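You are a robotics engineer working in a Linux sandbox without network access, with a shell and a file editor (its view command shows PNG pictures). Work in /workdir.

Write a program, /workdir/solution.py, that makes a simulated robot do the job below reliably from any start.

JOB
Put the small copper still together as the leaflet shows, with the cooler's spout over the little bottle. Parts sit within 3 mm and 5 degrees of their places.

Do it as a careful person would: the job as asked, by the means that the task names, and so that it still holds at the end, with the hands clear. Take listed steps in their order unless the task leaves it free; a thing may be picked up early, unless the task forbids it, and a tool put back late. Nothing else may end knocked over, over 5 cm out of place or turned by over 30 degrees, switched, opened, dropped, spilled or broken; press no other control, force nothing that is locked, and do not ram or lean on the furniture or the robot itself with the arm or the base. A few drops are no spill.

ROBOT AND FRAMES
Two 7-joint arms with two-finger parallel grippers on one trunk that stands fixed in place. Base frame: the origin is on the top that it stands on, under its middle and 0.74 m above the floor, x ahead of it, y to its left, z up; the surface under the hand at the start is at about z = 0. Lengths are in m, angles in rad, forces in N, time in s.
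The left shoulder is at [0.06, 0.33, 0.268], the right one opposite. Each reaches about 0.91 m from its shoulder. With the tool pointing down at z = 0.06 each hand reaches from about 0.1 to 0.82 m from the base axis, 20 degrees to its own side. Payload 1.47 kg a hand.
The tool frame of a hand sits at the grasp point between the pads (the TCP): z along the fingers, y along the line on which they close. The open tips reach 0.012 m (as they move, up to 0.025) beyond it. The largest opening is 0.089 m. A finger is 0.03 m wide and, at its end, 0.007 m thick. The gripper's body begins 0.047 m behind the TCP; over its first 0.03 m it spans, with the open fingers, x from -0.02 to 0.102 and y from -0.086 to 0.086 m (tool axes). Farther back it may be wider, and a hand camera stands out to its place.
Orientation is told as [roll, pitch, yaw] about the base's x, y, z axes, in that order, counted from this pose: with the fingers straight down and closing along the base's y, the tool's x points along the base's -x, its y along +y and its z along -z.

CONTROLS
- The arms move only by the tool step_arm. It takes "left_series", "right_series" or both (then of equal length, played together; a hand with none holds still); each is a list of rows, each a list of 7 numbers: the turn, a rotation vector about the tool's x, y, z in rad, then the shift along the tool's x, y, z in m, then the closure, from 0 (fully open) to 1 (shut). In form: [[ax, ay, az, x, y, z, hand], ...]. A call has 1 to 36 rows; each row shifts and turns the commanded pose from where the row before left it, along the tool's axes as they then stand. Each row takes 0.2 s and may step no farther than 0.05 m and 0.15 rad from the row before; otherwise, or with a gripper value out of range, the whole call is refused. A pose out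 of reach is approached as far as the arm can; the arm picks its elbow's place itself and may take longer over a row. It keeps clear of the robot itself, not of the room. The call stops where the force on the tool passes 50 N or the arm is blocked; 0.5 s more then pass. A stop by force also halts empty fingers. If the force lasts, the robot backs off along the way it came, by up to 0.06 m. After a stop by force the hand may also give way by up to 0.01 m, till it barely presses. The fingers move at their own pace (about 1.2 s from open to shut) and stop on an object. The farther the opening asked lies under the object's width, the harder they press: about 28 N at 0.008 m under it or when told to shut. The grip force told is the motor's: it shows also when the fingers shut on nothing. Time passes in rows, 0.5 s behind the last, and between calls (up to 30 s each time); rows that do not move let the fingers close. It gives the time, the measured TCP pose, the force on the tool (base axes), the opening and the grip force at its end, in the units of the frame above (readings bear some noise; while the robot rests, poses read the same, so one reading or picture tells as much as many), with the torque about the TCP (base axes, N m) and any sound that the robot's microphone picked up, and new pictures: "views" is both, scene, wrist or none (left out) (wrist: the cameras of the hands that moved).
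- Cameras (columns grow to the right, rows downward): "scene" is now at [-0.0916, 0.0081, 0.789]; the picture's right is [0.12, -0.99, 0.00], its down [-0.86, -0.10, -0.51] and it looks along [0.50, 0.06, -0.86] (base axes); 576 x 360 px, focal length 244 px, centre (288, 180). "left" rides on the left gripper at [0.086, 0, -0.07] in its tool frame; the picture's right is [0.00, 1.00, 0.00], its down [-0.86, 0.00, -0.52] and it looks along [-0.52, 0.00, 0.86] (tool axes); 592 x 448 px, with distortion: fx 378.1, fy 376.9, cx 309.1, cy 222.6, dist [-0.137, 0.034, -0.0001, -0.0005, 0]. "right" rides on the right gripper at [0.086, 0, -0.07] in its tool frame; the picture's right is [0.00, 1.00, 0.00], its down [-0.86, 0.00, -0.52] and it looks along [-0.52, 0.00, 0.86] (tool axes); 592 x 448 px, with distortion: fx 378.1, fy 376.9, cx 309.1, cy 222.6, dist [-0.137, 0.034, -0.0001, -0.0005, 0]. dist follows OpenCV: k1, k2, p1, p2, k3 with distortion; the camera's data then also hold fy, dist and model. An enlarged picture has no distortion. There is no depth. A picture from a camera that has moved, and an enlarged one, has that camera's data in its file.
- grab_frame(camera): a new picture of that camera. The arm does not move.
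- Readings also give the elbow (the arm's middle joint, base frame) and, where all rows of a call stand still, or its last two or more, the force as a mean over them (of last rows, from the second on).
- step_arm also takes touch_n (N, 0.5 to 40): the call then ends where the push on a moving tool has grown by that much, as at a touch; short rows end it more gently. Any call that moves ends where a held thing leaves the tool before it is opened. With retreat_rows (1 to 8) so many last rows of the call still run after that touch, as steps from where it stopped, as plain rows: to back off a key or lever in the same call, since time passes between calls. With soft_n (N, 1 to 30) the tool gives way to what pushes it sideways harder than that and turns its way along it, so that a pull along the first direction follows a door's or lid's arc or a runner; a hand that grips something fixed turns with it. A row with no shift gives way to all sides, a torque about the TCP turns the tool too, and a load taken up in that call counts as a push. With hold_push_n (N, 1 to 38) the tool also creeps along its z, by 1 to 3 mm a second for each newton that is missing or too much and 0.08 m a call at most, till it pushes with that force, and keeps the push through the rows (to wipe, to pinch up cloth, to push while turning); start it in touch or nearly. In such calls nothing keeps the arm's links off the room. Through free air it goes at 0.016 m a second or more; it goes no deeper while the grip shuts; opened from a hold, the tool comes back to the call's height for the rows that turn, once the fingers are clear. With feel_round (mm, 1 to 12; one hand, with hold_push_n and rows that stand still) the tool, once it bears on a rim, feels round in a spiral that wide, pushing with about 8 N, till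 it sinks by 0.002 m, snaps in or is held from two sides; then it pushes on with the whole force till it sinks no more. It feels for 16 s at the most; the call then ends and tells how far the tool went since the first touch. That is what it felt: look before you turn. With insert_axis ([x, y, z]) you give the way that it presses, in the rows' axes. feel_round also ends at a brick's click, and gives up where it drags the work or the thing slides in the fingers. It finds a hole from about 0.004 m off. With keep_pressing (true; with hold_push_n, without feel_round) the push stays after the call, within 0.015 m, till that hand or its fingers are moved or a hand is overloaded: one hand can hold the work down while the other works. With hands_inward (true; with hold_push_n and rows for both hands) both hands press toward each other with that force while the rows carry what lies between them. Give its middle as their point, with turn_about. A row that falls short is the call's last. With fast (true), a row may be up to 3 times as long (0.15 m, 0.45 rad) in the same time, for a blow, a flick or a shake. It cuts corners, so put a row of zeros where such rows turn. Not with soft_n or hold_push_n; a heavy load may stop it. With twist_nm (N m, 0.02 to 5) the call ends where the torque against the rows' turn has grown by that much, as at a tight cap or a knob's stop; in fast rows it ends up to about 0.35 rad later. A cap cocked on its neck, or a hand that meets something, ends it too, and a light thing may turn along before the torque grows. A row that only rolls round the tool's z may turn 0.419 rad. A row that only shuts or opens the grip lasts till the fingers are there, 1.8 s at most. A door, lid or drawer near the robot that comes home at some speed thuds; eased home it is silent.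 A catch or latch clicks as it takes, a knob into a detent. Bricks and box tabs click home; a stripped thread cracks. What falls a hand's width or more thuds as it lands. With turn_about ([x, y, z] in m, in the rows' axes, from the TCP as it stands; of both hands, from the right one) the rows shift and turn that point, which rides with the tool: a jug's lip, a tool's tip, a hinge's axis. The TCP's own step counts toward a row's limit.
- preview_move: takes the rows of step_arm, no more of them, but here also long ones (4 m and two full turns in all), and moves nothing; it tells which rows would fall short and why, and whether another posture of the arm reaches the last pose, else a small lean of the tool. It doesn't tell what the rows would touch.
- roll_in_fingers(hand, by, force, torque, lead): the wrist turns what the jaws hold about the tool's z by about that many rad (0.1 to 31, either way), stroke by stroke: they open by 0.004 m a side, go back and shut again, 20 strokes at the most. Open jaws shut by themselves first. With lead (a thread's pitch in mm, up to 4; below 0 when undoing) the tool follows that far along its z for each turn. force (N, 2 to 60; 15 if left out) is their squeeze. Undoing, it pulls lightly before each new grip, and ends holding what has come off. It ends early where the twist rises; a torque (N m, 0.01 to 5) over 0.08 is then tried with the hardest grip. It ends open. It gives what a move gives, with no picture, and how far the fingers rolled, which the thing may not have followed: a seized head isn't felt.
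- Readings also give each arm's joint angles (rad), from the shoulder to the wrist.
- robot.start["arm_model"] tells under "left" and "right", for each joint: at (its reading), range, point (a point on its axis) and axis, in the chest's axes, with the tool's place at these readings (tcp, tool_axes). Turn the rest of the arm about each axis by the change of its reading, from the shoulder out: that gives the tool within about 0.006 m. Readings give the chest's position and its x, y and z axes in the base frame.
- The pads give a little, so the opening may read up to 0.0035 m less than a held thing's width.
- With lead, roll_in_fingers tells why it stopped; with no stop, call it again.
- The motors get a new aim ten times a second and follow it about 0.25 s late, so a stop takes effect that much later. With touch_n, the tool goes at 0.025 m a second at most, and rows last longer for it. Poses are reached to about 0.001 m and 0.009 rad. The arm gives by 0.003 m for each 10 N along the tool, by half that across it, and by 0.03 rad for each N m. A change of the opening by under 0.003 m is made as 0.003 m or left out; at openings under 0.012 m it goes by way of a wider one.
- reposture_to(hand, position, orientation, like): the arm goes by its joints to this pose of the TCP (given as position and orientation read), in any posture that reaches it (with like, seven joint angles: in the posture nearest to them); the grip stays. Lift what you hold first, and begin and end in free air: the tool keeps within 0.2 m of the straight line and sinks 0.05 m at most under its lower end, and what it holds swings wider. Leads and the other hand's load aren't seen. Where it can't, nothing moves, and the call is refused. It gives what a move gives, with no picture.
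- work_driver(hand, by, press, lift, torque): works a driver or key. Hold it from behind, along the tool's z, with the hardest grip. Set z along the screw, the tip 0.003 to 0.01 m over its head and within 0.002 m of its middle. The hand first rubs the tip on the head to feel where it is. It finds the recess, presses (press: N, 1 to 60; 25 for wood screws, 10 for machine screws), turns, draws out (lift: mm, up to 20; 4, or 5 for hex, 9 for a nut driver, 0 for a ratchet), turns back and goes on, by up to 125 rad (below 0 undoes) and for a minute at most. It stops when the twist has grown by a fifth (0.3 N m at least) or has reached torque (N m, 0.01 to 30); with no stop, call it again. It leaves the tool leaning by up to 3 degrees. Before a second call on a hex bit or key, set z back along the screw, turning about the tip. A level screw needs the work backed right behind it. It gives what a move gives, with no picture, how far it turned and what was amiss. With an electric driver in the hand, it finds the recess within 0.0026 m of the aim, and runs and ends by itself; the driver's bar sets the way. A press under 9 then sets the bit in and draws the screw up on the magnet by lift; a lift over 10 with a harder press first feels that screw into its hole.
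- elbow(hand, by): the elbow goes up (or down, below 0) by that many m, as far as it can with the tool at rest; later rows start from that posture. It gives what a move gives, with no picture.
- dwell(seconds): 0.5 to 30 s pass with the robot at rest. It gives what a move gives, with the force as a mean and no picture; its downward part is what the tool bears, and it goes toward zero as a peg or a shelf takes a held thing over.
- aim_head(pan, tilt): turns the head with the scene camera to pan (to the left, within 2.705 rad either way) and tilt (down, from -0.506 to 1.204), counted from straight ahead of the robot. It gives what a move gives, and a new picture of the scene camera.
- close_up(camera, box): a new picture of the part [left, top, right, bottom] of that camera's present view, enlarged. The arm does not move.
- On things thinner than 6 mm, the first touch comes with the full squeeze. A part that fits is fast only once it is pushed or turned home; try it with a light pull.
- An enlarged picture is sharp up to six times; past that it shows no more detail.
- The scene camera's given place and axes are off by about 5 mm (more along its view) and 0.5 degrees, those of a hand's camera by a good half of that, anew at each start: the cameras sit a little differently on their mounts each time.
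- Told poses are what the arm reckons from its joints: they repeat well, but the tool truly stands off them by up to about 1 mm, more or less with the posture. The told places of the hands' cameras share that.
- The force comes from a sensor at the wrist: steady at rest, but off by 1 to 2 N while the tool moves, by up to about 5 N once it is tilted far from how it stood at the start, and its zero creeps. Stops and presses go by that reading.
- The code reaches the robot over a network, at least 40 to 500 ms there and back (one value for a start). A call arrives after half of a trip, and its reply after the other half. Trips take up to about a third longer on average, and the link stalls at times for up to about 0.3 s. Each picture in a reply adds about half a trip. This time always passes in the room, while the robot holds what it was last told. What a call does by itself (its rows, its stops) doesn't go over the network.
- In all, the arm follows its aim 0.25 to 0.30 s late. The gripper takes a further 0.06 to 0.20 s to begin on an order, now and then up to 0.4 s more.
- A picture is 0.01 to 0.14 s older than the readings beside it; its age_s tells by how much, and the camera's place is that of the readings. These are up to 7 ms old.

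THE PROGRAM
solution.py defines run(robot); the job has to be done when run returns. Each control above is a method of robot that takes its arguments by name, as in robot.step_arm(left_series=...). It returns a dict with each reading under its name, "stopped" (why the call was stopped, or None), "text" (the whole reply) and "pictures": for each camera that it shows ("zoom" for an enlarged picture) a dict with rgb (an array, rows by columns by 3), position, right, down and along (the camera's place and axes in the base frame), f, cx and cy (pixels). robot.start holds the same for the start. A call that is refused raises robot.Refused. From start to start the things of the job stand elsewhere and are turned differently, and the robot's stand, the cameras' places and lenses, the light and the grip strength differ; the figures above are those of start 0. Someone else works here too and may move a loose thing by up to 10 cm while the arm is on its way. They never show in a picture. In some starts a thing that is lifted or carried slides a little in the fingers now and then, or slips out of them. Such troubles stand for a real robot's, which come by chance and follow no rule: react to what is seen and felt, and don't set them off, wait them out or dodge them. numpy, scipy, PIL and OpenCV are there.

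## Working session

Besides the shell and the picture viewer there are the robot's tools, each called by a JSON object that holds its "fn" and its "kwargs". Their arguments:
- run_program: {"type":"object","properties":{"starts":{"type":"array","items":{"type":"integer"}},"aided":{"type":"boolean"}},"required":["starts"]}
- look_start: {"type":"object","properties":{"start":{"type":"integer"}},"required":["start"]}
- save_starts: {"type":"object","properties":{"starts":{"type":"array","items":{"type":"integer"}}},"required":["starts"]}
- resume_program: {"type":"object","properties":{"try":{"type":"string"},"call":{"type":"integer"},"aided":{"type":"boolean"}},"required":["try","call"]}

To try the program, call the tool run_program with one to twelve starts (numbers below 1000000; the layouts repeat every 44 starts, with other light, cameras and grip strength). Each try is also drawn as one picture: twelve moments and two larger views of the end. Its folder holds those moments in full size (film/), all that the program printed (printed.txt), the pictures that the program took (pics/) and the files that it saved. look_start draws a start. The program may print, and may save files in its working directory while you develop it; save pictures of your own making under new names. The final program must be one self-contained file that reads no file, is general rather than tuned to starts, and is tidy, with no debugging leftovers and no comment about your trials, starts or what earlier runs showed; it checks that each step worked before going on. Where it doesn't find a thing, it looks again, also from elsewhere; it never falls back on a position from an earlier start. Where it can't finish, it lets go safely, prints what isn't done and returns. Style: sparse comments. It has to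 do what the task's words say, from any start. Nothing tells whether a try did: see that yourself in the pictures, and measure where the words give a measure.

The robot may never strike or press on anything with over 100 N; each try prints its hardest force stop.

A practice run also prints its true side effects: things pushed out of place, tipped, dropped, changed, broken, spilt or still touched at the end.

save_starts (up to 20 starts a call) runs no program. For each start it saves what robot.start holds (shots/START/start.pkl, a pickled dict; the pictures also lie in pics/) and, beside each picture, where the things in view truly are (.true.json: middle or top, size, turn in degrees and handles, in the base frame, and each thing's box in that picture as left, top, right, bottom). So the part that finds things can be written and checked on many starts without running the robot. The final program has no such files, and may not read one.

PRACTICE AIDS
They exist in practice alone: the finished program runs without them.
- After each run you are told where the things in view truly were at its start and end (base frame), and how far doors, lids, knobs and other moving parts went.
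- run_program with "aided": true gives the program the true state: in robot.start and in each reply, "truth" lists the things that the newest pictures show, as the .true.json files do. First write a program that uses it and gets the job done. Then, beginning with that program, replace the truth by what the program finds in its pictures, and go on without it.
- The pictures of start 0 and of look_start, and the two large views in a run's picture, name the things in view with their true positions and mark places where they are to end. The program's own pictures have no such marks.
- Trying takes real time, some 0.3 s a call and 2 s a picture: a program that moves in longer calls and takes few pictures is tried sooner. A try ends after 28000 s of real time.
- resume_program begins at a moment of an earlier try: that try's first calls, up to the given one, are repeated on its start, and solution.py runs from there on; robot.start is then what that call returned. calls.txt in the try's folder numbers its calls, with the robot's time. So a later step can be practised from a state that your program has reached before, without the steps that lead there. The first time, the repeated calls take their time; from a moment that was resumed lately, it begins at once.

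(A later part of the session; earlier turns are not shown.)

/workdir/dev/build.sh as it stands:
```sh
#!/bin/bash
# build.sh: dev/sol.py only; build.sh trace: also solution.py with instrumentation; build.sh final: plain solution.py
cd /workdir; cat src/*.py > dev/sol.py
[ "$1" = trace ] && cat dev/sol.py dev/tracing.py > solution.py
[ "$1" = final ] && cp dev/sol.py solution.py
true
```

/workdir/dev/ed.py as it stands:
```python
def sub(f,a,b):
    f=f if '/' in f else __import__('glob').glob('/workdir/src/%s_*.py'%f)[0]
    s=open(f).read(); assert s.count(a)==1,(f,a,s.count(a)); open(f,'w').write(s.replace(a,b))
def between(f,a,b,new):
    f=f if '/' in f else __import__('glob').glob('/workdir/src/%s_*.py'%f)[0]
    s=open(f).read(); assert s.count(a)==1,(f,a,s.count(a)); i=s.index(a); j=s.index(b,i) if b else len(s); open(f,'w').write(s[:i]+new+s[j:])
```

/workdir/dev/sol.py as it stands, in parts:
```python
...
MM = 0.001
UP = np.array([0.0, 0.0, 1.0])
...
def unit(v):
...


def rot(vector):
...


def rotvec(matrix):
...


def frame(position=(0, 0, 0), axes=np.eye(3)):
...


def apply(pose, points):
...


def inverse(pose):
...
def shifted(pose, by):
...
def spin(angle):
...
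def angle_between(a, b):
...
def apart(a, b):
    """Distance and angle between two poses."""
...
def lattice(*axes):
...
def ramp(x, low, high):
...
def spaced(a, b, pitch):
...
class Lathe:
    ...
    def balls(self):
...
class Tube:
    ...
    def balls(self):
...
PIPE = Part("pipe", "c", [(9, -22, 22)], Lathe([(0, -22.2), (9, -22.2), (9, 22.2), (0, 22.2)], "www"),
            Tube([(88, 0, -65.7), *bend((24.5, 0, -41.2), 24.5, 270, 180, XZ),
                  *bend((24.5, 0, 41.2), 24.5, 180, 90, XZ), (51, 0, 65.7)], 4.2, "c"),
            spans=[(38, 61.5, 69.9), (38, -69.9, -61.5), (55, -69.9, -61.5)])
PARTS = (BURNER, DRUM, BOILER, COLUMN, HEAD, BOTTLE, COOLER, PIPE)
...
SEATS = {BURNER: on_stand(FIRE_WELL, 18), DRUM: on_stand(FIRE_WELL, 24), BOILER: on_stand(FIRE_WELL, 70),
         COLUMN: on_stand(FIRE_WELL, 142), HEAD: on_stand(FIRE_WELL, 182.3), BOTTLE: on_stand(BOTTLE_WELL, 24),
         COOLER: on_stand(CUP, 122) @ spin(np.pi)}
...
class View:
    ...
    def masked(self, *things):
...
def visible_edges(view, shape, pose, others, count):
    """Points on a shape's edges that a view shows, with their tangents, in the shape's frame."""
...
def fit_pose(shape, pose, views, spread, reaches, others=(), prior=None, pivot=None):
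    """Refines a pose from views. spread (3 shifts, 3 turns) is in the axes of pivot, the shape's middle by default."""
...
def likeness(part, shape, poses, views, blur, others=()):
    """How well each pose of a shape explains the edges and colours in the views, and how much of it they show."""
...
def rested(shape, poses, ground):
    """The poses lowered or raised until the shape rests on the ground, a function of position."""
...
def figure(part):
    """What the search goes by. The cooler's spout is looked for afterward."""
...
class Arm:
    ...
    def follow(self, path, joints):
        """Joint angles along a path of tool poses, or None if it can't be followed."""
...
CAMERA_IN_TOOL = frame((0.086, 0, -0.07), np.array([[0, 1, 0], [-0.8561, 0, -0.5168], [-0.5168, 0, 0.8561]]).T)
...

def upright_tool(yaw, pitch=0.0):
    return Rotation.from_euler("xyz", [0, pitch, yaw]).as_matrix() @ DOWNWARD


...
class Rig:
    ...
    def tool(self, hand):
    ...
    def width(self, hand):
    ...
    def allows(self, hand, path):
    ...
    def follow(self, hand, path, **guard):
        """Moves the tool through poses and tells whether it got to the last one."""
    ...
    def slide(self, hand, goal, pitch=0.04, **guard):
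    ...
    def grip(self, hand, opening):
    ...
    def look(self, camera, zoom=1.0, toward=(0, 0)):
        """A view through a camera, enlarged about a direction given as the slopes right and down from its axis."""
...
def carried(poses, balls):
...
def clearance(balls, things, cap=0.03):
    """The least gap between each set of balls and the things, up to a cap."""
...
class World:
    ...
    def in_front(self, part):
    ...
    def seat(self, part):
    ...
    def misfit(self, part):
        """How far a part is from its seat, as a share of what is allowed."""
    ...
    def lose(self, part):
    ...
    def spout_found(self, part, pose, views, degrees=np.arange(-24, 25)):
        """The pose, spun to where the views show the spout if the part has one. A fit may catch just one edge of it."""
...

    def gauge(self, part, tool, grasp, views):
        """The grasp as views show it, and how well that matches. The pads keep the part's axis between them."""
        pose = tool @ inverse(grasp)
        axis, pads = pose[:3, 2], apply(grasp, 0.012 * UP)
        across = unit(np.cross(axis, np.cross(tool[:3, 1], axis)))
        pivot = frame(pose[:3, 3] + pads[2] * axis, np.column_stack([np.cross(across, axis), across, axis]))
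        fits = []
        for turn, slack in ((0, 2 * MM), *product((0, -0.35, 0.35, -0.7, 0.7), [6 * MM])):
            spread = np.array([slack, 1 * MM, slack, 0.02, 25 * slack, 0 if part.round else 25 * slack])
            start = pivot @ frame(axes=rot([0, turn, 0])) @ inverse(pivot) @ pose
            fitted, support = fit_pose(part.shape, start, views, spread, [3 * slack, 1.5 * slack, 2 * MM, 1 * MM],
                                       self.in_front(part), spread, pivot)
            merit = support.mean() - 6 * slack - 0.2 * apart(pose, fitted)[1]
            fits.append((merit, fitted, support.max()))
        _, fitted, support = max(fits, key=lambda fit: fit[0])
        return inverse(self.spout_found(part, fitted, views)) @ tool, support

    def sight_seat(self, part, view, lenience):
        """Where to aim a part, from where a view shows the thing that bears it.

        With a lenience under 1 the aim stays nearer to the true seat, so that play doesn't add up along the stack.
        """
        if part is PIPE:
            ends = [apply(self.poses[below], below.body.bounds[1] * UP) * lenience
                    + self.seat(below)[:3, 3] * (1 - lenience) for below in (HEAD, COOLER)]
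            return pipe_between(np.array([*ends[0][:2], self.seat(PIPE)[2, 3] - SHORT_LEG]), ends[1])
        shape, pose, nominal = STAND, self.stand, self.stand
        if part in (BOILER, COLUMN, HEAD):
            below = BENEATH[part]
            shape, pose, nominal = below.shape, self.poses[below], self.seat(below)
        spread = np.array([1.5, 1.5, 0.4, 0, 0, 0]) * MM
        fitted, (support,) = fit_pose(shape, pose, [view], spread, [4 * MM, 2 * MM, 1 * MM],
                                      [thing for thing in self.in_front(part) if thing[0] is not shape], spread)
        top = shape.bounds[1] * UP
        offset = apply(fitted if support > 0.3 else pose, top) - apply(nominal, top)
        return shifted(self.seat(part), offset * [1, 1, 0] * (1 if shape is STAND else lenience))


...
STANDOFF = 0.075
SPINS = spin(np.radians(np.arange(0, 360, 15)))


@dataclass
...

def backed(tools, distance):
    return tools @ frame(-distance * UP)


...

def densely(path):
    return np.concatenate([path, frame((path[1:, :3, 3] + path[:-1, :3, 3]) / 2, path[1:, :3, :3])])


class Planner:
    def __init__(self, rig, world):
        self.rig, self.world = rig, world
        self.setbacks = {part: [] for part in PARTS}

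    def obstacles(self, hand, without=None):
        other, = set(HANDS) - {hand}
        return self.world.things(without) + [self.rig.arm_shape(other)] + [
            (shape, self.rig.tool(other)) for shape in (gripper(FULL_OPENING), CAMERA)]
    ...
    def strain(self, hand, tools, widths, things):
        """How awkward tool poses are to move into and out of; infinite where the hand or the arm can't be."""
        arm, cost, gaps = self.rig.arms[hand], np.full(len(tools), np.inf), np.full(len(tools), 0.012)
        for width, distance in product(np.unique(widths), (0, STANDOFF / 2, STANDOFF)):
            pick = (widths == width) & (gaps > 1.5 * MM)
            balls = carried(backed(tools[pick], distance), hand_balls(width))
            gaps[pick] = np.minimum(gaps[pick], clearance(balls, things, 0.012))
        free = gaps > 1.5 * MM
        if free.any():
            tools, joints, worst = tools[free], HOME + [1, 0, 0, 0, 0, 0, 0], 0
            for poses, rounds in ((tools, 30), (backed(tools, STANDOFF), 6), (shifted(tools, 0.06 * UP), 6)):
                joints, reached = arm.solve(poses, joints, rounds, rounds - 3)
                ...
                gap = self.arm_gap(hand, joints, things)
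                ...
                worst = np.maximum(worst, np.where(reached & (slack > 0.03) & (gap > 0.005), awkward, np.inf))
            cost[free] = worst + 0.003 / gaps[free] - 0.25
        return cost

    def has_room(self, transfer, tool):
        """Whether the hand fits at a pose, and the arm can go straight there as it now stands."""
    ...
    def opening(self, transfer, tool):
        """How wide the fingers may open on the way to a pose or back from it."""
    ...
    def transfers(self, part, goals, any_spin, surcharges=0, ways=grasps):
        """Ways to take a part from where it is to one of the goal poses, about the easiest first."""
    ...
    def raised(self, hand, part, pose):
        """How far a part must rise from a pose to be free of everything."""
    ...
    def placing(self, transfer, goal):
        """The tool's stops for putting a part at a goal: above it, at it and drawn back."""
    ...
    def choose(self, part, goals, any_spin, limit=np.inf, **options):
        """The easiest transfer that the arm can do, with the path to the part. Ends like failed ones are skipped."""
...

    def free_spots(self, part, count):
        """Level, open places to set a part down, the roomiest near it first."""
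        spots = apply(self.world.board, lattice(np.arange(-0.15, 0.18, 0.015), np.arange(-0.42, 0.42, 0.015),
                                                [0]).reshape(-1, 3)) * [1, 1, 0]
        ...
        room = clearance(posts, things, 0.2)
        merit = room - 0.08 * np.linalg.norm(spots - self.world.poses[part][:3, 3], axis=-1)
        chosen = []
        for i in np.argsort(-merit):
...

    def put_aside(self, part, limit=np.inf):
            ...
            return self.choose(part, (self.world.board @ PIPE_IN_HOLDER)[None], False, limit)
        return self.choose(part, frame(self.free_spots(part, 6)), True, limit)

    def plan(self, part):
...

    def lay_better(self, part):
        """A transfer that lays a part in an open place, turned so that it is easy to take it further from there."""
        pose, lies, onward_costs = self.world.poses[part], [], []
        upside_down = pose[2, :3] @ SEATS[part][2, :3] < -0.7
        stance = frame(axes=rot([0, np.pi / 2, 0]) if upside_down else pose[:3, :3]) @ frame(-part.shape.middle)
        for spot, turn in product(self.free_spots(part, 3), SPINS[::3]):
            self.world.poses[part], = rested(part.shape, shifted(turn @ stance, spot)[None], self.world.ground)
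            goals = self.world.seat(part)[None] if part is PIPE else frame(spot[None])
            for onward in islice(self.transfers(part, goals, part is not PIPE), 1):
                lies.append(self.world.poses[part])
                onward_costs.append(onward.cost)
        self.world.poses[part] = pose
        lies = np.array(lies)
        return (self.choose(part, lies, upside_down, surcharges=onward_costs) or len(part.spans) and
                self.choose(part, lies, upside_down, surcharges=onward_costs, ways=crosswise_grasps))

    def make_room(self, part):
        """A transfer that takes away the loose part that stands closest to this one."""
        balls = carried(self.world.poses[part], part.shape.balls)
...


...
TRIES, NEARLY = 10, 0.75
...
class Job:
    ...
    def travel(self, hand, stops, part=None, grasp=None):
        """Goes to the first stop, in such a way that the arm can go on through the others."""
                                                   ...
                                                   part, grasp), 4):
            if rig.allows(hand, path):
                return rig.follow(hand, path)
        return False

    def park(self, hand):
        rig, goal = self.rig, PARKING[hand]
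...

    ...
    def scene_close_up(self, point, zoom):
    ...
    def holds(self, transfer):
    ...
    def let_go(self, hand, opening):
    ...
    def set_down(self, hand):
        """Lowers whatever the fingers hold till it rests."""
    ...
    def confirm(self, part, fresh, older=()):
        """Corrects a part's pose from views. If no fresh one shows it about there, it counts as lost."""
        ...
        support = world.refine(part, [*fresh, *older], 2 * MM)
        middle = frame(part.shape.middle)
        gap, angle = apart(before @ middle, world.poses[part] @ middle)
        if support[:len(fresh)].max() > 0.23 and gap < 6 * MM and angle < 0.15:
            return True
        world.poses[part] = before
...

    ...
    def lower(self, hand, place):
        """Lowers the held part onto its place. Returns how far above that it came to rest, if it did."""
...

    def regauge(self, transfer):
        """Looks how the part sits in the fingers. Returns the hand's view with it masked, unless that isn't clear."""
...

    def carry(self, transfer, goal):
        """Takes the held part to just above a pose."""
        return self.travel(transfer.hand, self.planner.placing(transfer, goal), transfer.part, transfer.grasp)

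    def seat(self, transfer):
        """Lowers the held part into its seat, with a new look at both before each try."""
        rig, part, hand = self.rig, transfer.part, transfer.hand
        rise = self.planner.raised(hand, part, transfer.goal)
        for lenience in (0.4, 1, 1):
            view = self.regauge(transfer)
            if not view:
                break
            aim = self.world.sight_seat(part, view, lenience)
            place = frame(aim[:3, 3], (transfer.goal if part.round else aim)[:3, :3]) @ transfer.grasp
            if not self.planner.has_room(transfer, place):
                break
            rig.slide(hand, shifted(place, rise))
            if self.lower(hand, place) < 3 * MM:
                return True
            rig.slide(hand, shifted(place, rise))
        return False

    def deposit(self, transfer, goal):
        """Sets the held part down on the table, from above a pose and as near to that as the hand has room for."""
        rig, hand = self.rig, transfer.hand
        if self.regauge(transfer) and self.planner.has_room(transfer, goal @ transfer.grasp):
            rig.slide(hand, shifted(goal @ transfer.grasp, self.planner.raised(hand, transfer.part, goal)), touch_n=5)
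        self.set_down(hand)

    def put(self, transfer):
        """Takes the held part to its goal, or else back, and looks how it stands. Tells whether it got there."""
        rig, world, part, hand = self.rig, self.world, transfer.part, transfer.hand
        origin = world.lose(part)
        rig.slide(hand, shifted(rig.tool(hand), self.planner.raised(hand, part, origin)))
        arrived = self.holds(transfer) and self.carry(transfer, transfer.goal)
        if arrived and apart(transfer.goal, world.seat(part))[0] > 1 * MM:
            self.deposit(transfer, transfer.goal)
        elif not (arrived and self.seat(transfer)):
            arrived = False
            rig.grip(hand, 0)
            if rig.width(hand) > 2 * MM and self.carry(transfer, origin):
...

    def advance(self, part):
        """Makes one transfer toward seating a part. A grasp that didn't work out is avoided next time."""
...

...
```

```bash
cd /workdir; export OMP_NUM_THREADS=1 OPENBLAS_NUM_THREADS=1; cat dev/plan4.py dev/plan6.py; grep -n "PLAN bottle" runs/02*/log.txt | cut -c1-170
```

```text
import sys; sys.path.insert(0,'dev')
from state import *
def _t(T): return '(%.0f %.0f %.0f) lean %.0f to %.0f cam %.0f'%(*T[:3,3]*1e3,np.degrees(angle_between(T[:3,2],-UP)),np.degrees(heading(-T[:3,2])),np.degrees(heading(T[:3,0])))
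job,D=job_at(sys.argv[1],int(sys.argv[2])); part=BY[sys.argv[3]]; P=job.planner
o=Planner.rehearse; t0=time.time()
def reh(s,tr):
    r=o(s,tr); pick=s.world.poses[tr.part]@tr.grasp
    print('%3.0f'%(time.time()-t0),tr.hand[0],'w%.0f c%.1f'%(tr.width*1e3,tr.cost),_t(pick),'->',_t(tr.goal@tr.grasp),'OK' if r[0] is not None else 'PLACE' if r[1] else 'PICK',flush=True); return r
Planner.rehearse=reh
oc=Planner.choose
def ch(s,part,goals,*a,**k):
    print('%3.0f'%(time.time()-t0),'choose',len(goals)); return oc(s,part,goals,*a,**k)
Planner.choose=ch
r=P.plan(part); print(bool(r),time.time()-t0)
# random drops along the way to the seat, rolled until something stops them. plan6.py parts count seed [full]
import sys,os; sys.path.insert(0,'dev')
from state import *
import sol
def _t(T): return '(%.0f %.0f %.0f) l%.0f'%(*T[:3,3]*1e3,np.degrees(angle_between(T[:3,2],-UP)))
RUNS=['018:10','018:18','018:1','018:2','018:11','021:7','021:9','021:13','021:14','021:17','021:20','021:22','021:23','020:3','020:6','020:21','020:24','020:39']
def base(r):
    f='/tmp/base_%s.pkl'%r.replace(':','_')
    if not os.path.exists(f):
        job,D=job_at(r,9); w=job.world
        pickle.dump((w.stand,w.board,w.leaflet,{p.name:x for p,x in w.poses.items()},D[9]['s']),open(f,'wb'))
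    stand,board,leaf,poses,s=pickle.load(open(f,'rb'))
    job=Job(Fake(pickle.load(open('/workdir/shots/%s/start.pkl'%r.split(':')[1],'rb')))); w=job.world
    w.stand,w.board,w.leaflet,w.poses=stand,board,leaf,{BY[k]:v for k,v in poses.items()}; job.rig.state.update(s)
    for h in HANDS: job.rig.state[h+'_position']=PARKING[h][:3,3]; job.rig.state[h+'_joint angles']=job.rig.arms[h].solve(PARKING[h][None],HOME,10)[0][0]; job.rig.state[h+'_orientation']=[0,0,1.5*HANDS[h]]
    return job
def case(part,k,seed):
    R=np.random.default_rng([seed,k,PARTS.index(part)]); r=RUNS[R.integers(len(RUNS))]; job=base(r); w=job.world
    for p in PARTS[:PARTS.index(part)]: w.poses[p]=w.seat(p)
    a,b=w.poses.get(part,w.seat(part))[:3,3],w.seat(part)[:3,3]
    things=[t for t in w.things(part) if t[0] not in (FURNITURE,BOARD)]
    def lay(spot,axes):
        pose=rested(part.shape,(frame(spot,axes)@frame(-part.shape.middle))[None],w.ground)[0]; bb=carried(pose,part.shape.balls)
        low=bb[bb[:,2]-bb[:,3]<(bb[:,2]-bb[:,3]).min()+0.012]
        return pose,np.ptp(w.ground(low[:,:3]))==0 and (bb[:,2]-bb[:,3]).min()<w.ground(spot[None])[0]+1e-3 and clearance(bb,things)>0.0005
    while True:
        spot=(a+(b-a)*R.uniform()**2+R.normal(0,0.04,3))*[1,1,0]; yaw=R.uniform(0,7)
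        if part is PIPE: axes=rot(yaw*UP)@rot([0,np.pi/2,0])@rot(R.choice([-1.52,1.52])*UP)
        else: axes=rot(yaw*UP)@rot([0,{HEAD:1.9,BOILER:1.9}.get(part,np.pi/2) if R.uniform()<.88 or part in(HEAD,COOLER,BURNER,BOTTLE) else np.pi,0])@rot(R.uniform(0,7)*UP*(part is not COOLER)+1.57*UP)
        pose,ok=lay(spot,axes)
        if ok: break
    for _ in range(int(R.uniform(0,40)) if part not in(PIPE,COOLER) else 0):
        spot=spot+0.002*around(yaw+np.pi/2); nxt,ok=lay(spot,axes)
        if not ok: break
        pose=nxt
    w.poses[part]=pose; return job,r
def solve(job,part):
    P,w,out=job.planner,job.world,[]
    for i in range(6):
        pl=P.plan(part)
        if not pl: return out+['NONE']
        tr=pl[0]; out.append('%s%s w%.0f c%.1f'%(tr.hand[0],'' if tr.part is part else ' '+tr.part.name,tr.width*1e3,tr.cost)); w.poses[tr.part]=tr.goal
        if w.misfit(part)<1: return out+['OK']
    return out+['LOOP']
if __name__=='__main__':
    if 'full' not in sys.argv: Planner.rehearse=lambda s,t:(1,True)
    for name in sys.argv[1].split(','):
        part=BY[name]; good=0; T=time.time()
        ks=[int(x) for x in sys.argv[2][1:].split(',')] if sys.argv[2][0]=='k' else range(int(sys.argv[2]))
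        for k in ks:
            job,r=case(part,k,int(sys.argv[3])); pose=job.world.poses[part]; t0=time.time(); out=solve(job,part); good+=out[-1]=='OK'
            if out[-1]!='OK' or '-v' in sys.argv: print(name,k,r,(apply(pose,part.shape.middle)*1e3).round(),'tilt %.0f to %.0f'%(np.degrees(angle_between(pose[:3,2],UP)),np.degrees(heading(pose[:3,2]))),'%.0fs'%(time.time()-t0),*out,sep=' | ',flush=True)
        print('==',name,good,'of',len(ks),'%.0fs'%(time.time()-T),flush=True)
runs/020_start1/log.txt:173: 874 151 PLAN bottle 53s l w28 c7.6 pick (217 -295 34) lean 13 to -3 cam 179 place (431 386 35) lean 13 to 87 cam -91 STAGING bottle
runs/020_start1/log.txt:194: 950 171 PLAN bottle 6s l w28 c4.2 pick (430 356 33) lean 45 to -89 cam 89 place (306 -98 67) lean 45 to 150 cam 150
runs/020_start10/log.txt:139: 656 123 PLAN bottle 53s l w28 c8.0 pick (207 -286 34) lean 15 to 41 cam -179 place (418 405 35) lean 15 to -49 cam 91 STAGING bottle
runs/020_start10/log.txt:160: 764 144 PLAN bottle 8s l w28 c4.3 pick (410 425 34) lean 31 to 103 cam 90 place (504 421 34) lean 60 to 135 cam -45 STAGING bottle
runs/020_start10/log.txt:181: 849 164 PLAN bottle 9s l w28 c1.5 pick (517 403 47) lean 15 to -135 cam -135 place (315 -54 71) lean 15 to -180 cam -180
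runs/020_start12/log.txt:169: 773 156 PLAN bottle 9s l w16 c1.6 pick (170 -122 73) lean 0 to 172 cam 178 place (269 44 97) lean 0 to -180 cam 180
runs/020_start21/log.txt:144: 637 123 PLAN bottle 68s l w28 c6.4 pick (189 -206 31) lean 3 to 157 cam 1 place (520 407 31) lean 3 to -113 cam 91 STAGING bottle
runs/020_start21/log.txt:165: 718 142 PLAN bottle 7s l w28 c4.7 pick (521 392 32) lean 50 to -91 cam 92 place (307 -48 67) lean 45 to 150 cam 150
runs/020_start24/log.txt:182: 889 162 PLAN bottle 9s l w28 c1.6 pick (288 -129 59) lean 15 to 153 cam 153 place (317 44 71) lean 15 to -150 cam -150
runs/020_start3/log.txt:139: 589 123 PLAN bottle 8s l w28 c1.7 pick (288 -179 59) lean 15 to 135 cam -45 place (316 -5 71) lean 15 to 180 cam -0
runs/020_start39/log.txt:158: 636 139 PLAN bottle 7s l w16 c1.7 pick (145 -158 73) lean 0 to 78 cam 177 place (270 44 97) lean 0 to -180 cam -180
runs/020_start6/log.txt:138: 539 122 PLAN bottle 7s l w16 c1.4 pick (195 -97 73) lean 0 to -155 cam 173 place (319 44 97) lean 0 to -180 cam -180
runs/021_start13/log.txt:169: 749 154 PLAN bottle 13s l w16 c1.5 pick (218 -112 73) lean 0 to -69 cam 179 place (318 45 97) lean 0 to -180 cam -180
runs/021_start14/log.txt:234: 951 223 PLAN bottle 6s l w28 c1.9 pick (170 -220 47) lean 15 to 98 cam -82 place (266 -5 71) lean 15 to 180 cam -0
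runs/021_start17/log.txt:208: 833 193 PLAN bottle 18s l w28 c2.1 pick (260 -278 59) lean 15 to 118 cam -62 place (266 -104 71) lean 15 to 180 cam -0
runs/021_start20/log.txt:138: 616 120 PLAN bottle 12s l w28 c1.8 pick (163 -188 47) lean 15 to 78 cam 78 place (267 -6 71) lean 15 to -150 cam -150
runs/021_start22/log.txt:213:1007 198 PLAN bottle 9s l w28 c1.8 pick (257 -224 59) lean 15 to 148 cam 148 place (315 -55 71) lean 15 to 165 cam 165
runs/021_start22/log.txt:248:1143 236 PLAN bottle 9s l w28 c1.6 pick (309 -53 74) lean 4 to 167 cam 163 place (315 -55 71) lean 15 to 180 cam -0
runs/021_start23/log.txt:167: 660 150 PLAN bottle 10s l w16 c1.7 pick (171 -186 73) lean 0 to 90 cam 175 place (268 -5 97) lean 0 to -180 cam -180
runs/021_start23/log.txt:201: 838 185 PLAN bottle 65s None
runs/021_start23/log.txt:217: 975 205 PLAN bottle 47s None
runs/021_start23/log.txt:233:1103 226 PLAN bottle 45s None
runs/021_start7/log.txt:220: 907 207 PLAN bottle 8s l w28 c1.7 pick (209 -184 47) lean 15 to 144 cam 144 place (316 42 71) lean 15 to -150 cam -150
runs/021_start9/log.txt:145: 584 128 PLAN bottle 11s l w28 c1.7 pick (208 -186 59) lean 15 to 151 cam 151 place (266 -7 71) lean 15 to -150 cam -150
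runs/022_start13/log.txt:199: 963 182 PLAN bottle 13s l w16 c1.5 pick (218 -112 73) lean 0 to 8 cam -175 place (318 45 97) lean 0 to -180 cam 180
runs/022_start23/log.txt:183: 792 162 PLAN bottle 17s l w16 c1.7 pick (171 -186 73) lean 0 to -179 cam 3 place (268 -5 97) lean 0 to -180 cam -0
runs/022_start26/log.txt:188: 949 176 PLAN bottle 12s l w28 c2.2 pick (269 -278 59) lean 15 to 124 cam -56 place (315 -104 71) lean 15 to -180 cam 0
runs/022_start27/log.txt:143: 665 126 PLAN bottle 11s l w16 c1.5 pick (243 -92 85) lean 0 to -71 cam -179 place (320 46 97) lean 0 to -180 cam -180
runs/022_start27/log.txt:225:1025 194 PLAN bottle 15s r w16 c2.7 pick (303 44 95) lean 30 to -180 cam -180 place (307 46 95) lean 30 to -180 cam -180
runs/022_start27/log.txt:260:1194 221 PLAN bottle 14s l w16 c3.2 pick (306 36 95) lean 30 to -135 cam -135 place (311 37 95) lean 30 to -135 cam -135
runs/022_start27/log.txt:295:1357 248 PLAN bottle 16s r w16 c2.7 pick (304 46 95) lean 30 to -180 cam -180 place (307 46 95) lean 30 to -180 cam -180
runs/022_start27/log.txt:331:1500 276 PLAN bottle 17s l w16 c3.2 pick (308 36 95) lean 30 to -135 cam -135 place (311 37 95) lean 30 to -135 cam -135
runs/022_start27/log.txt:366:1608 303 PLAN bottle 11s r w16 c2.7 pick (303 45 95) lean 30 to -180 cam -180 place (307 46 95) lean 30 to -180 cam -180
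runs/022_start27/log.txt:401:1713 330 PLAN bottle 12s l w16 c3.2 pick (307 36 95) lean 30 to -135 cam -135 place (311 37 95) lean 30 to -135 cam -135
runs/022_start27/log.txt:437:1834 358 PLAN bottle 16s r w16 c2.7 pick (303 46 95) lean 30 to -180 cam -180 place (307 46 95) lean 30 to -180 cam -180
runs/022_start27/log.txt:473:1932 386 PLAN bottle 9s l w16 c3.2 pick (308 37 95) lean 30 to -135 cam -135 place (311 37 95) lean 30 to -135 cam -135
runs/022_start27/log.txt:508:2046 413 PLAN bottle 10s r w16 c2.7 pick (303 44 95) lean 30 to -180 cam -180 place (307 46 95) lean 30 to -180 cam -180
runs/022_start28/log.txt:173: 874 160 PLAN bottle 13s l w16 c1.6 pick (194 -150 73) lean 0 to 120 cam 175 place (319 45 97) lean 0 to -180 cam -180
runs/022_start29/log.txt:144: 627 128 PLAN bottle 20s l w28 c2.3 pick (278 -285 59) lean 15 to 123 cam -57 place (317 -105 71) lean 15 to -180 cam 0
runs/022_start30/log.txt:143: 725 125 PLAN bottle 12s l w28 c1.8 pick (267 -229 59) lean 15 to 128 cam -52 place (316 -54 71) lean 15 to -180 cam 0
runs/022_start31/log.txt:210:1041 196 PLAN bottle 59s l w28 c6.7 pick (196 -225 34) lean 10 to 6 cam -0 place (520 404 34) lean 10 to 96 cam 90 STAGING bottle
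runs/022_start31/log.txt:232:1154 217 PLAN bottle 7s l w28 c4.8 pick (521 391 33) lean 45 to -91 cam 91 place (303 -47 67) lean 45 to 150 cam 150
runs/022_start31/log.txt:265:1330 253 PLAN bottle 17s l w28 c5.0 pick (528 450 34) lean 35 to 88 cam 69 place (505 434 34) lean 60 to 135 cam -45 STAGING bottle
runs/022_start31/log.txt:287:1421 274 PLAN bottle 13s l w28 c1.5 pick (519 416 47) lean 15 to -136 cam -136 place (315 -56 71) lean 15 to 180 cam 180
runs/023_start27/log.txt:152: 654 133 PLAN bottle 12s l w16 c1.5 pick (242 -92 85) lean 0 to 132 cam 176 place (319 45 97) lean 0 to -180 cam -180
runs/023_start32/log.txt:142: 594 126 PLAN bottle 9s l w16 c1.5 pick (294 -98 85) lean 0 to 104 cam 178 place (319 45 97) lean 0 to -180 cam 180
runs/023_start33/log.txt:196: 805 183 PLAN bottle 8s r w28 c1.6 pick (270 -80 59) lean 15 to 87 cam 87 place (265 94 71) lean 15 to -165 cam -165
runs/023_start35/log.txt:144: 573 127 PLAN bottle 16s l w28 c1.6 pick (196 -184 47) lean 15 to 117 cam -63 place (316 -5 71) lean 15 to 180 cam -0
runs/023_start35/log.txt:183: 701 168 PLAN bottle 31s False
runs/023_start35/log.txt:199: 793 188 PLAN bottle 20s False
runs/023_start35/log.txt:216: 898 209 PLAN bottle 18s False
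runs/023_start36/log.txt:202: 799 193 PLAN bottle 7s l w28 c1.8 pick (204 -239 59) lean 15 to 102 cam -78 place (266 -55 71) lean 15 to 180 cam -0
runs/023_start37/log.txt:140: 591 125 PLAN bottle 15s l w28 c5.2 pick (185 -57 34) lean 19 to -151 cam 179 place (285 482 49) lean 75 to 120 cam -60 STAGING bottle
runs/023_start37/log.txt:161: 649 145 PLAN bottle 8s l w16 c2.2 pick (295 464 85) lean 0 to -107 cam 30 place (318 94 97) lean 0 to -180 cam -0
runs/023_start44/log.txt:223: 908 212 PLAN bottle 46s l w28 c6.8 pick (199 -257 35) lean 11 to 15 cam 179 place (520 403 35) lean 11 to 105 cam -91 STAGING bottle
runs/023_start44/log.txt:245: 969 233 PLAN bottle 5s l w28 c5.1 pick (521 391 32) lean 45 to -93 cam 92 place (304 -48 67) lean 45 to 150 cam 150
runs/023_start45/log.txt:179: 893 151 PLAN bottle 48s l w28 c7.5 pick (210 -292 34) lean 14 to 20 cam 178 place (519 364 34) lean 14 to 110 cam -92 STAGING bottle
runs/023_start45/log.txt:201: 959 172 PLAN bottle 5s l w28 c5.4 pick (519 344 31) lean 45 to -96 cam 95 place (307 -92 68) lean 45 to 135 cam 135
```

```bash
cd /workdir; export OMP_NUM_THREADS=1 OPENBLAS_NUM_THREADS=1; cp -r src /tmp/src_023; cat > /tmp/e1.py <<'E'
import sys; sys.path.insert(0,'dev')
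from ed import *
between('g','    def gauge(self','    def sight_seat','''    def gauge(self, part, tool, grasp, views):
        """The grasp as views show it, and how well that matches. The part may slide and swing between the pads."""
        pose, others = tool @ inverse(grasp), self.in_front(part)
        axis, pads = pose[:3, 2], apply(grasp, 0.012 * UP)
        across = unit(np.cross(axis, np.cross(tool[:3, 1], axis)))
        pivot = frame(pose[:3, 3] + pads[2] * axis, np.column_stack([np.cross(across, axis), across, axis]))
        within = inverse(pivot) @ pose
        slips = lattice(np.arange(-15, 16, 3) * MM, np.arange(-2.2, 2.21, 0.1), np.arange(-36, 37, 3) * MM)
        slid = pivot @ frame(axes=rot(slips.reshape(-1, 3) * [0, 1, 0])) @ frame(slips.reshape(-1, 3) * [1, 0, 1])
        scores = likeness(part, figure(part), slid @ within, views, 8)[0].reshape(slips.shape[:3])
        peaks = np.flatnonzero(scores == maximum_filter(scores, 5))
        fits = []
        for start, slack in ((pivot, 2 * MM), *product(slid[peaks[np.argsort(-scores.flat[peaks])[:2]]], [3 * MM])):
            spread = np.array([slack, 1 * MM, slack, 0.02, 25 * slack, 0 if part.round else 25 * slack])
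            fitted, support = fit_pose(part.shape, start @ within, views, spread,
                                       [3 * slack, 1.5 * slack, 2 * MM, 1 * MM], others, spread, start)
            counts = np.array([len(visible_edges(view, part.shape, fitted, others, 300)[0]) for view in views])
            support = support @ (counts + 5) / (counts.sum() + 40)
            (score,), _ = likeness(part, figure(part), fitted[None], views, 4, others)
            fits.append((support + 0.5 * score + 0.1 * (start is pivot), fitted, support))
        _, fitted, support = max(fits, key=lambda fit: fit[0])
        return inverse(self.spout_found(part, fitted, views)) @ tool, support

''')
sub('h','''SPINS = spin(np.radians(np.arange(0, 360, 15)))
''','''SPINS = spin(np.radians(np.arange(0, 360, 15)))
LINE_OF_SIGHT = np.pad(spaced(CAMERA_IN_TOOL[:3, 3], 0.03 * UP, 0.012), ((0, 0), (0, 1)))
''')
sub('h','''            cost[free] = worst + 0.003 / gaps[free] - 0.25
''','''            sight = clearance(carried(shifted(tools, 0.04 * UP), LINE_OF_SIGHT), things, 0.012)
            cost[free] = worst + 0.003 / gaps[free] - 0.25 + 1.5 * ramp(sight, 0.012, 0)
''')
sub('h','''        merit = room - 0.08 * np.linalg.norm(spots - self.world.poses[part][:3, 3], axis=-1)
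''','''        merit = np.minimum(room, 0.13) - 0.1 * self.way_round(part, spots)
''')
sub('h','''    def free_spots(self, part, count):
        """Level, open places to set a part down, the roomiest near it first."""
''','''    def way_round(self, part, spots):
        """How far a part is carried if it gets to its seat by way of each spot."""
        return sum(np.linalg.norm(spots - pose[:3, 3], axis=-1)
                   for pose in (self.world.poses[part], self.world.seat(part)))

    def free_spots(self, part, count):
        """Level, open places to set a part down, the roomiest near its way first."""
''')
sub('h','''        return self.choose(part, frame(self.free_spots(part, 6)), True, limit)
''','''        spots = self.free_spots(part, 6)
        return self.choose(part, frame(spots), True, limit, surcharges=self.way_round(part, spots) - 0.5)
''')
between('h','    def lay_better','    def make_room','''    def lay_better(self, part):
        """A transfer that lays a part in an open place, turned so that it is easy to take it further from there."""
        pose, lies, onward_costs = self.world.poses[part], [], []
        any_spin = part is not PIPE and pose[2, 2] < 0.7 and (part.round or pose[2, 2] < -0.2)
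        stance = lying(part) if any_spin else frame(axes=pose[:3, :3]) @ frame(-part.shape.middle)
        spots = self.free_spots(part, 5)
        for (spot, way), turn in product(zip(spots, self.way_round(part, spots)), SPINS[::3]):
            self.world.poses[part], = rested(part.shape, shifted(turn @ stance, spot)[None], self.world.ground)
            goals = self.world.seat(part)[None] if part is PIPE else frame(spot[None])
            for onward in islice(self.transfers(part, goals, part is not PIPE), 1):
                lies.append(self.world.poses[part])
                onward_costs.append(onward.cost + 2 * way)
        self.world.poses[part] = pose
        lies = np.array(lies)
        return (self.choose(part, lies, any_spin, surcharges=onward_costs) or len(part.spans) and
                self.choose(part, lies, any_spin, surcharges=onward_costs, ways=crosswise_grasps))

''')
sub('h','''def backed(tools''','''def lying(part):
    """How a part comes to lie on its side, with its middle at the origin."""
    stances = frame(axes=rot(np.outer(np.radians(np.arange(80, 125)), [0, 1, 0]))) @ frame(-part.body.middle)
    return stances[apply(stances, part.body.balls[:, :3])[..., 2].min(1).argmax()]


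def backed(tools''')
E
python3 /tmp/e1.py; bash dev/build.sh; cd dev; python3 -c "
from sol import *
for p in PARTS: print(p.name,np.degrees(angle_between(lying(p)[:3,2],UP)))"; cd ..; grep -h "found.*tilt [1-9][0-9][0-9]*\.[0-9] " runs/0{16,17,18,2?}*/log.txt | awk '{print $4,$9}' | sort | uniq -c | awk '{printf "%s:%s ",$2,$3}'
```

```text
burner 124.0
drum 89.99999999999999
boiler 113.00000000000001
column 89.99999999999999
head 115.0
bottle 89.99999999999999
cooler 89.99999999999999
pipe 89.99999999999999
boiler:21.0 boiler:21.1 boiler:21.5 boiler:23.8 boiler:24.5 boiler:24.7 boiler:25.3 boiler:25.6 boiler:28.3 boiler:28.4 boiler:30.5 bottle:100.1 bottle:109.9 bottle:110.1 bottle:126.5 bottle:126.8 bottle:18.7 bottle:90.2 bottle:90.4 bottle:90.7 bottle:90.9 bottle:91.0 bottle:91.1 bottle:91.4 bottle:91.5 bottle:91.6 bottle:91.8 bottle:91.9 bottle:92.0 bottle:92.3 bottle:92.4 bottle:93.1 bottle:93.2 bottle:93.7 bottle:93.9 bottle:94.7 bottle:95.0 burner:13.1 burner:29.9 burner:30.4 burner:30.7 burner:90.6 burner:91.0 column:23.8 column:26.7 column:27.1 column:27.5 column:88.4 column:88.8 column:89.1 cooler:115.2 cooler:87.9 cooler:88.2 cooler:89.5 cooler:89.9 cooler:91.3 cooler:91.6 drum:13.4 drum:13.6 drum:14.7 drum:14.8 drum:15.3 drum:15.4 drum:15.6 drum:17.1 drum:17.8 drum:17.9 drum:18.0 drum:18.5 drum:19.3 drum:19.7 drum:19.8 drum:20.9 drum:21.1 drum:21.2 drum:24.0 drum:25.0 head:114.8 head:114.9 head:115.0 head:115.1 head:115.2 head:115.3 head:115.5 head:115.7 head:115.8 head:116.0 head:116.1 head:90.9 head:91.0 head:91.1 head:91.2 pipe:101.6 pipe:90.1 pipe:90.2 pipe:90.3 pipe:90.4 pipe:90.9 pipe:97.0 
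```

```bash
cd /workdir; export OMP_NUM_THREADS=1 OPENBLAS_NUM_THREADS=1; cat > /tmp/e2.py <<'E'
import sys; sys.path.insert(0,'dev')
from ed import *
between('h','def lying(part)','def backed(tools','')
sub('h','''        any_spin = part is not PIPE and pose[2, 2] < 0.7 and (part.round or pose[2, 2] < -0.2)
        stance = lying(part) if any_spin else frame(axes=pose[:3, :3]) @ frame(-part.shape.middle)
''','''        any_spin = pose[2, :3] @ SEATS[part][2, :3] < (0.7 if part.round else -0.3)
        stance = frame(axes=rot([0, np.pi / 2, 0]) if any_spin else pose[:3, :3]) @ frame(-part.shape.middle)
''')
sub('f','''def upright_tool(''','''def halved(path):
    """The path with a pose put in between every two."""
    steps = inverse(path[:-1]) @ path[1:]
    between = path[:-1] @ frame(steps[:, :3, 3] / 2, rot(rotvec(steps[:, :3, :3]) / 2))
    return np.insert(path, np.arange(1, len(path)), between, axis=0)


def upright_tool(''')
between('h','def densely(path)','class Planner','')
sub('h','densely(path)','halved(path)')
sub('i','''            if rig.allows(hand, path):
                return rig.follow(hand, path)
''','''            if rig.allows(hand, path):
                return rig.follow(hand, self.paced(np.array([rig.tool(hand), *path]), part, grasp)[1:])
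''')
sub('i','''    def park(self''','''    @staticmethod
    def paced(path, part, grasp):
        """A part is carried slowly, and more so on its side, so that it wouldn't roll far if it fell."""
        if part is None:
            return path
        return halved(path if (path @ inverse(grasp) @ inverse(SEATS[part]))[:, 2, 2].min() > 0.85 else halved(path))

    def park(self''')
sub('i','''        middle = frame(part.shape.middle)
        gap, angle = apart(before @ middle, world.poses[part] @ middle)
        if support[:len(fresh)].max() > 0.23 and gap < 6 * MM and angle < 0.15:
''','''        gap = np.linalg.norm(apply(before - world.poses[part], part.shape.middle))
        angle = angle_between(before[:3, 2], world.poses[part][:3, 2])
        if support[:len(fresh)].max() > 0.23 and gap < 6 * MM and angle < 0.15:
''')
E
python3 /tmp/e2.py; bash dev/build.sh; grep -h -B3 "PLAN bottle" runs/023_start{35,45,44,37}/log.txt | grep -E "refine|PLAN" | cut -c1-100; (python3 dev/plan4.py 023:35 38 bottle; python3 dev/plan4.py 023:45 44 bottle) 2>&1 | cut -c1-150
```

```text
 555 126   refine #36 head sup 0.55 0.54 (361.2 125.0 182.3) tilt 0.0 to 96 moved [ 0.3  0.5 -0.6] m
 573 127 PLAN bottle 16s l w28 c1.6 pick (196 -184 47) lean 15 to 117 cam -63 place (316 -5 71) lean
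 701 168 PLAN bottle 31s False
 793 188 PLAN bottle 20s False
 898 209 PLAN bottle 18s False
 844 150   refine #42 head sup 0.54 0.36 (361.1 26.1 182.3) tilt 0.0 to -99 moved [0.5 0.5 0.1] mm [
 893 151 PLAN bottle 48s l w28 c7.5 pick (210 -292 34) lean 14 to 20 cam 178 place (519 364 34) lean
 953 171   refine #48 bottle sup 0.50 0.65 (521.3 387.1 13.6) tilt 90.0 to -91 moved [ 0.3  1.7 -1.6
 959 172 PLAN bottle 5s l w28 c5.4 pick (519 344 31) lean 45 to -96 cam 95 place (307 -92 68) lean 4
 861 211   refine #64 head sup 0.65 0.21 (361.0 73.2 182.3) tilt 0.0 to 167 moved [ 0.5 -0.9  0.7] m
 908 212 PLAN bottle 46s l w28 c6.8 pick (199 -257 35) lean 11 to 15 cam 179 place (520 403 35) lean
 963 232   refine #70 bottle sup 0.66 0.65 (522.2 434.2 13.9) tilt 89.7 to -90 moved [ 1.1  0.6 -3.4
 969 233 PLAN bottle 5s l w28 c5.1 pick (521 391 32) lean 45 to -93 cam 92 place (304 -48 67) lean 4
 575 124   refine #36 head sup 0.36 0.59 (359.3 223.0 182.3) tilt 0.0 to -38 moved [-0.5 -0.2  0.9] 
 591 125 PLAN bottle 15s l w28 c5.2 pick (185 -57 34) lean 19 to -151 cam 179 place (285 482 49) lea
 640 144   refine #42 bottle sup 0.27 0.47 (294.8 464.3 12.0) tilt 0.0 to -107 moved [ 0.2  0.2 -0.3
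 649 145 PLAN bottle 8s l w16 c2.2 pick (295 464 85) lean 0 to -107 cam 30 place (318 94 97) lean 0 
  0 choose 1
  4 l w28 c1.7 (195 -185 47) lean 15 to 147 cam 147 -> (316 -5 71) lean 15 to 180 cam 180 OK
True 3.873844623565674
  0 choose 1
  2 choose 6
  4 choose 1
 62 choose 34
 67 l w28 c9.2 (210 -292 34) lean 14 to 20 cam 178 -> (400 230 46) lean 15 to 90 cam -90 OK
True 67.05467557907104
```

```bash
cd /workdir; export OMP_NUM_THREADS=1 OPENBLAS_NUM_THREADS=1; cat > /tmp/e3.py <<'E'
import sys; sys.path.insert(0,'dev')
from ed import *
between('i','    def regauge(self','    def advance(self','''    def carry(self, transfer, goal):
        """Takes the held part to just above a pose."""
        return self.holds(transfer) and self.travel(transfer.hand, self.planner.placing(transfer, goal),
                                                    transfer.part, transfer.grasp)

    def line_up(self, transfer, goal):
        """Looks how the part sits in the fingers above a pose, and makes up for it if it has slipped far.

        Returns the hand's view with the part masked, if all is well.
        """
        rig, part, hand = self.rig, transfer.part, transfer.hand
        for _ in range(3):
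            if not self.holds(transfer) or abs(transfer.grasp[2, 1]) > 0.5:
                break
            tool = rig.tool(hand)
            views = [rig.look(hand), self.scene_close_up(apply(tool @ inverse(transfer.grasp), part.shape.middle), 5)]
            grasp, support = self.world.gauge(part, tool, transfer.grasp, views)
            if support < 0.24:
                break
            transfer.grasp = grasp
            if np.all(np.less(apart(tool, self.planner.placing(transfer, goal)[0]), (0.014, 0.2))):
                return views[0].masked((part.shape, tool @ inverse(grasp)))
            if not self.carry(transfer, goal):
                break
        return None

    def seat(self, transfer):
        """Lowers the held part into its seat, with a new look at both before each try."""
        rig, part, hand = self.rig, transfer.part, transfer.hand
        rise = self.planner.raised(hand, part, transfer.goal)
        for lenience in (0.4, 1, 1):
            view = self.line_up(transfer, transfer.goal)
            if not view:
                break
            aim = self.world.sight_seat(part, view, lenience)
            place = frame(aim[:3, 3], (transfer.goal if part.round else aim)[:3, :3]) @ transfer.grasp
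            if not self.planner.has_room(transfer, place):
                break
            rig.slide(hand, shifted(place, rise))
            if self.lower(hand, place) < 3 * MM:
                return True
            rig.slide(hand, shifted(place, rise))
        return False

    def deposit(self, transfer, goal):
        """Sets the held part down on the table, from above a pose and as near to that as the hand has room for."""
        rig, hand = self.rig, transfer.hand
        if self.line_up(transfer, goal) and self.planner.has_room(transfer, goal @ transfer.grasp):
            rig.slide(hand, self.planner.placing(transfer, goal)[0], touch_n=5)
        self.set_down(hand)

    def take_back(self, transfer, origin):
        """Returns a part to where it came from: as it stood there, or else as it now hangs in the fingers."""
        rig, hand = self.rig, transfer.hand
        rig.grip(hand, 0)
        transfer.width = max(rig.width(hand), 8 * MM)
        if self.carry(transfer, origin):
            self.deposit(transfer, origin)
        else:
            self.carry(transfer, frame(origin[:3, 3] + 0.03 * UP, (rig.tool(hand) @ inverse(transfer.grasp))[:3, :3]))
            self.set_down(hand)

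    def put(self, transfer):
        """Takes the held part to its goal, or else back, and looks how it stands. Tells whether it got there."""
        rig, world, part, hand = self.rig, self.world, transfer.part, transfer.hand
        origin = world.lose(part)
        rig.slide(hand, shifted(rig.tool(hand), self.planner.raised(hand, part, origin)))
        arrived = self.carry(transfer, transfer.goal)
        if arrived and apart(transfer.goal, world.seat(part))[0] > 1 * MM:
            self.deposit(transfer, transfer.goal)
        elif not (arrived and self.seat(transfer)):
            arrived = False
            self.take_back(transfer, origin)
        world.poses[part] = rig.tool(hand) @ inverse(transfer.grasp)
        if rig.width(hand) < 2 * MM:
            world.lose(part)
        self.let_go(hand, self.planner.opening(transfer, rig.tool(hand)))
        view = rig.look(hand)
        self.park(hand)
        if part in world.poses:
            self.confirm(part, [view, self.scene_close_up(apply(world.poses[part], part.shape.middle), 5)])
        return arrived and not NEARLY < world.misfit(part) < 3

''')
E
python3 /tmp/e3.py; bash dev/build.sh; time (python3 dev/gev.py 0/2 > /tmp/g0.txt & python3 dev/gev.py 1/2 > /tmp/g1.txt; wait); cat /tmp/g[01].txt | sort -rn | head -12 | cut -c1-140; cat /tmp/g[01].txt | sort -k8,8n | head -5 | cut -c1-140
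```

```text
33.9  0.9 80 021_start13 93 cooler sup 0.39 [231, 235] err [29.6 13.6 -9.4] before 34.8 -112.7
 4.1  0.1 263 023_start36 83 cooler sup 0.44 [264, 289] err [4.  0.3 0.7] before 1.6 -1.0
 3.6  0.2 6 020_start1 49 bottle sup 0.44 [128, 122] err [ 0.3 -1.1  3.4] before 1.0 1.8
 3.1  0.8 37 020_start24 10 burner sup 0.46 [159, 152] err [ 0.1 -2.   2.3] before 3.0 0.4
 3.0  1.1 63 020_start39 53 cooler sup 0.46 [248, 38] err [-2.3 -0.4  1.8] before 1.8 0.1
 3.0  0.6 60 020_start39 35 column sup 0.45 [246, 351] err [-2.2 -0.3  2. ] before 1.8 -1.0
 2.8  0.8 197 022_start29 22 boiler sup 0.45 [280, 251] err [-0.   0.2  2.8] before 1.4 -0.7
 2.7  5.3 38 020_start24 16 burner sup 0.36 [179, 142] err [-0.5 -0.7  2.5] before 0.9 0.1
 2.5  0.5 53 020_start3 56 cooler sup 0.51 [323, 193] err [ 1.3 -0.3 -2.1] before 1.8 0.1
 2.5  0.3 94 021_start17 28 column sup 0.44 [307, 181] err [-0.7 -1.9  1.4] before 2.2 0.3
 2.5  0.1 62 020_start39 47 bottle sup 0.50 [115, 0] err [-2.1  0.   1.2] before 1.0 0.2
 2.4  0.3 181 022_start27 88 bottle sup 0.54 [123, 0] err [-2.2 -1.  -0.2] before 0.9 0.2
 0.5  0.1 254 023_start35 40 bottle sup 0.28 [98, 26] err [-0.3 -0.4  0.2] before 0.6 0.3
 1.5  0.5 52 020_start3 40 bottle sup 0.32 [99, 0] err [-1.5 -0.  -0. ] before 1.3 -0.8
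 0.9  0.3 88 021_start14 73 bottle sup 0.33 [98, 0] err [-0.6  0.6  0.3] before 0.2 0.3
 0.5  0.5 115 021_start22 77 bottle sup 0.34 [96, 31] err [-0.3  0.3  0.2] before 0.8 -0.6
 0.8  1.3 262 023_start36 69 cooler sup 0.34 [239, 0] err [ 0.2  0.8 -0.2] before 20.0 -46.8
real	2m8.087s
user	4m4.728s
sys	0m6.115s
```

```bash
cd /workdir; export OMP_NUM_THREADS=1 OPENBLAS_NUM_THREADS=1; bash dev/build.sh trace; python3 -m pyflakes dev/sol.py 2>&1 | head; for a in "023:35 53 bottle" "020:10 38 bottle" "022:31 60 bottle"; do python3 dev/plan4.py $a 2>&1 | cut -c1-150; done
```

```text
python3.13: No module named pyflakes
Traceback (most recent call last):
  File "/workdir/dev/plan4.py", line 14, in <module>
    r=P.plan(part); print(bool(r),time.time()-t0)
  File "/workdir/dev/sol.py", line 1637, in plan
    blocker, seat = self.world.in_the_way(part), self.world.seat(part)[None]
                    ~~~~~~~~~~~~~~~~~~~~~^^^^^^
  File "/workdir/dev/sol.py", line 1146, in in_the_way
    swept = carried(np.concatenate([shifted(pose, rises) for pose in (self.poses[part], self.seat(part))]),
                                                                      ~~~~~~~~~~^^^^^^
KeyError: <sol.Part object at 0x7f015fc42e70>
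  0 choose 1
  2 choose 6
  3 choose 1
 67 choose 35
 78 l w28 c9.4 (190 -287 34) lean 10 to 112 cam 3 -> (399 271 47) lean 0 to -0 cam 90 OK
True 78.01298809051514
  0 choose 1
  4 choose 6
  8 choose 1
 84 choose 32
 93 l w28 c8.4 (199 -226 31) lean 5 to 168 cam 0 -> (400 273 43) lean 0 to -0 cam 90 OK
True 92.55908131599426
```

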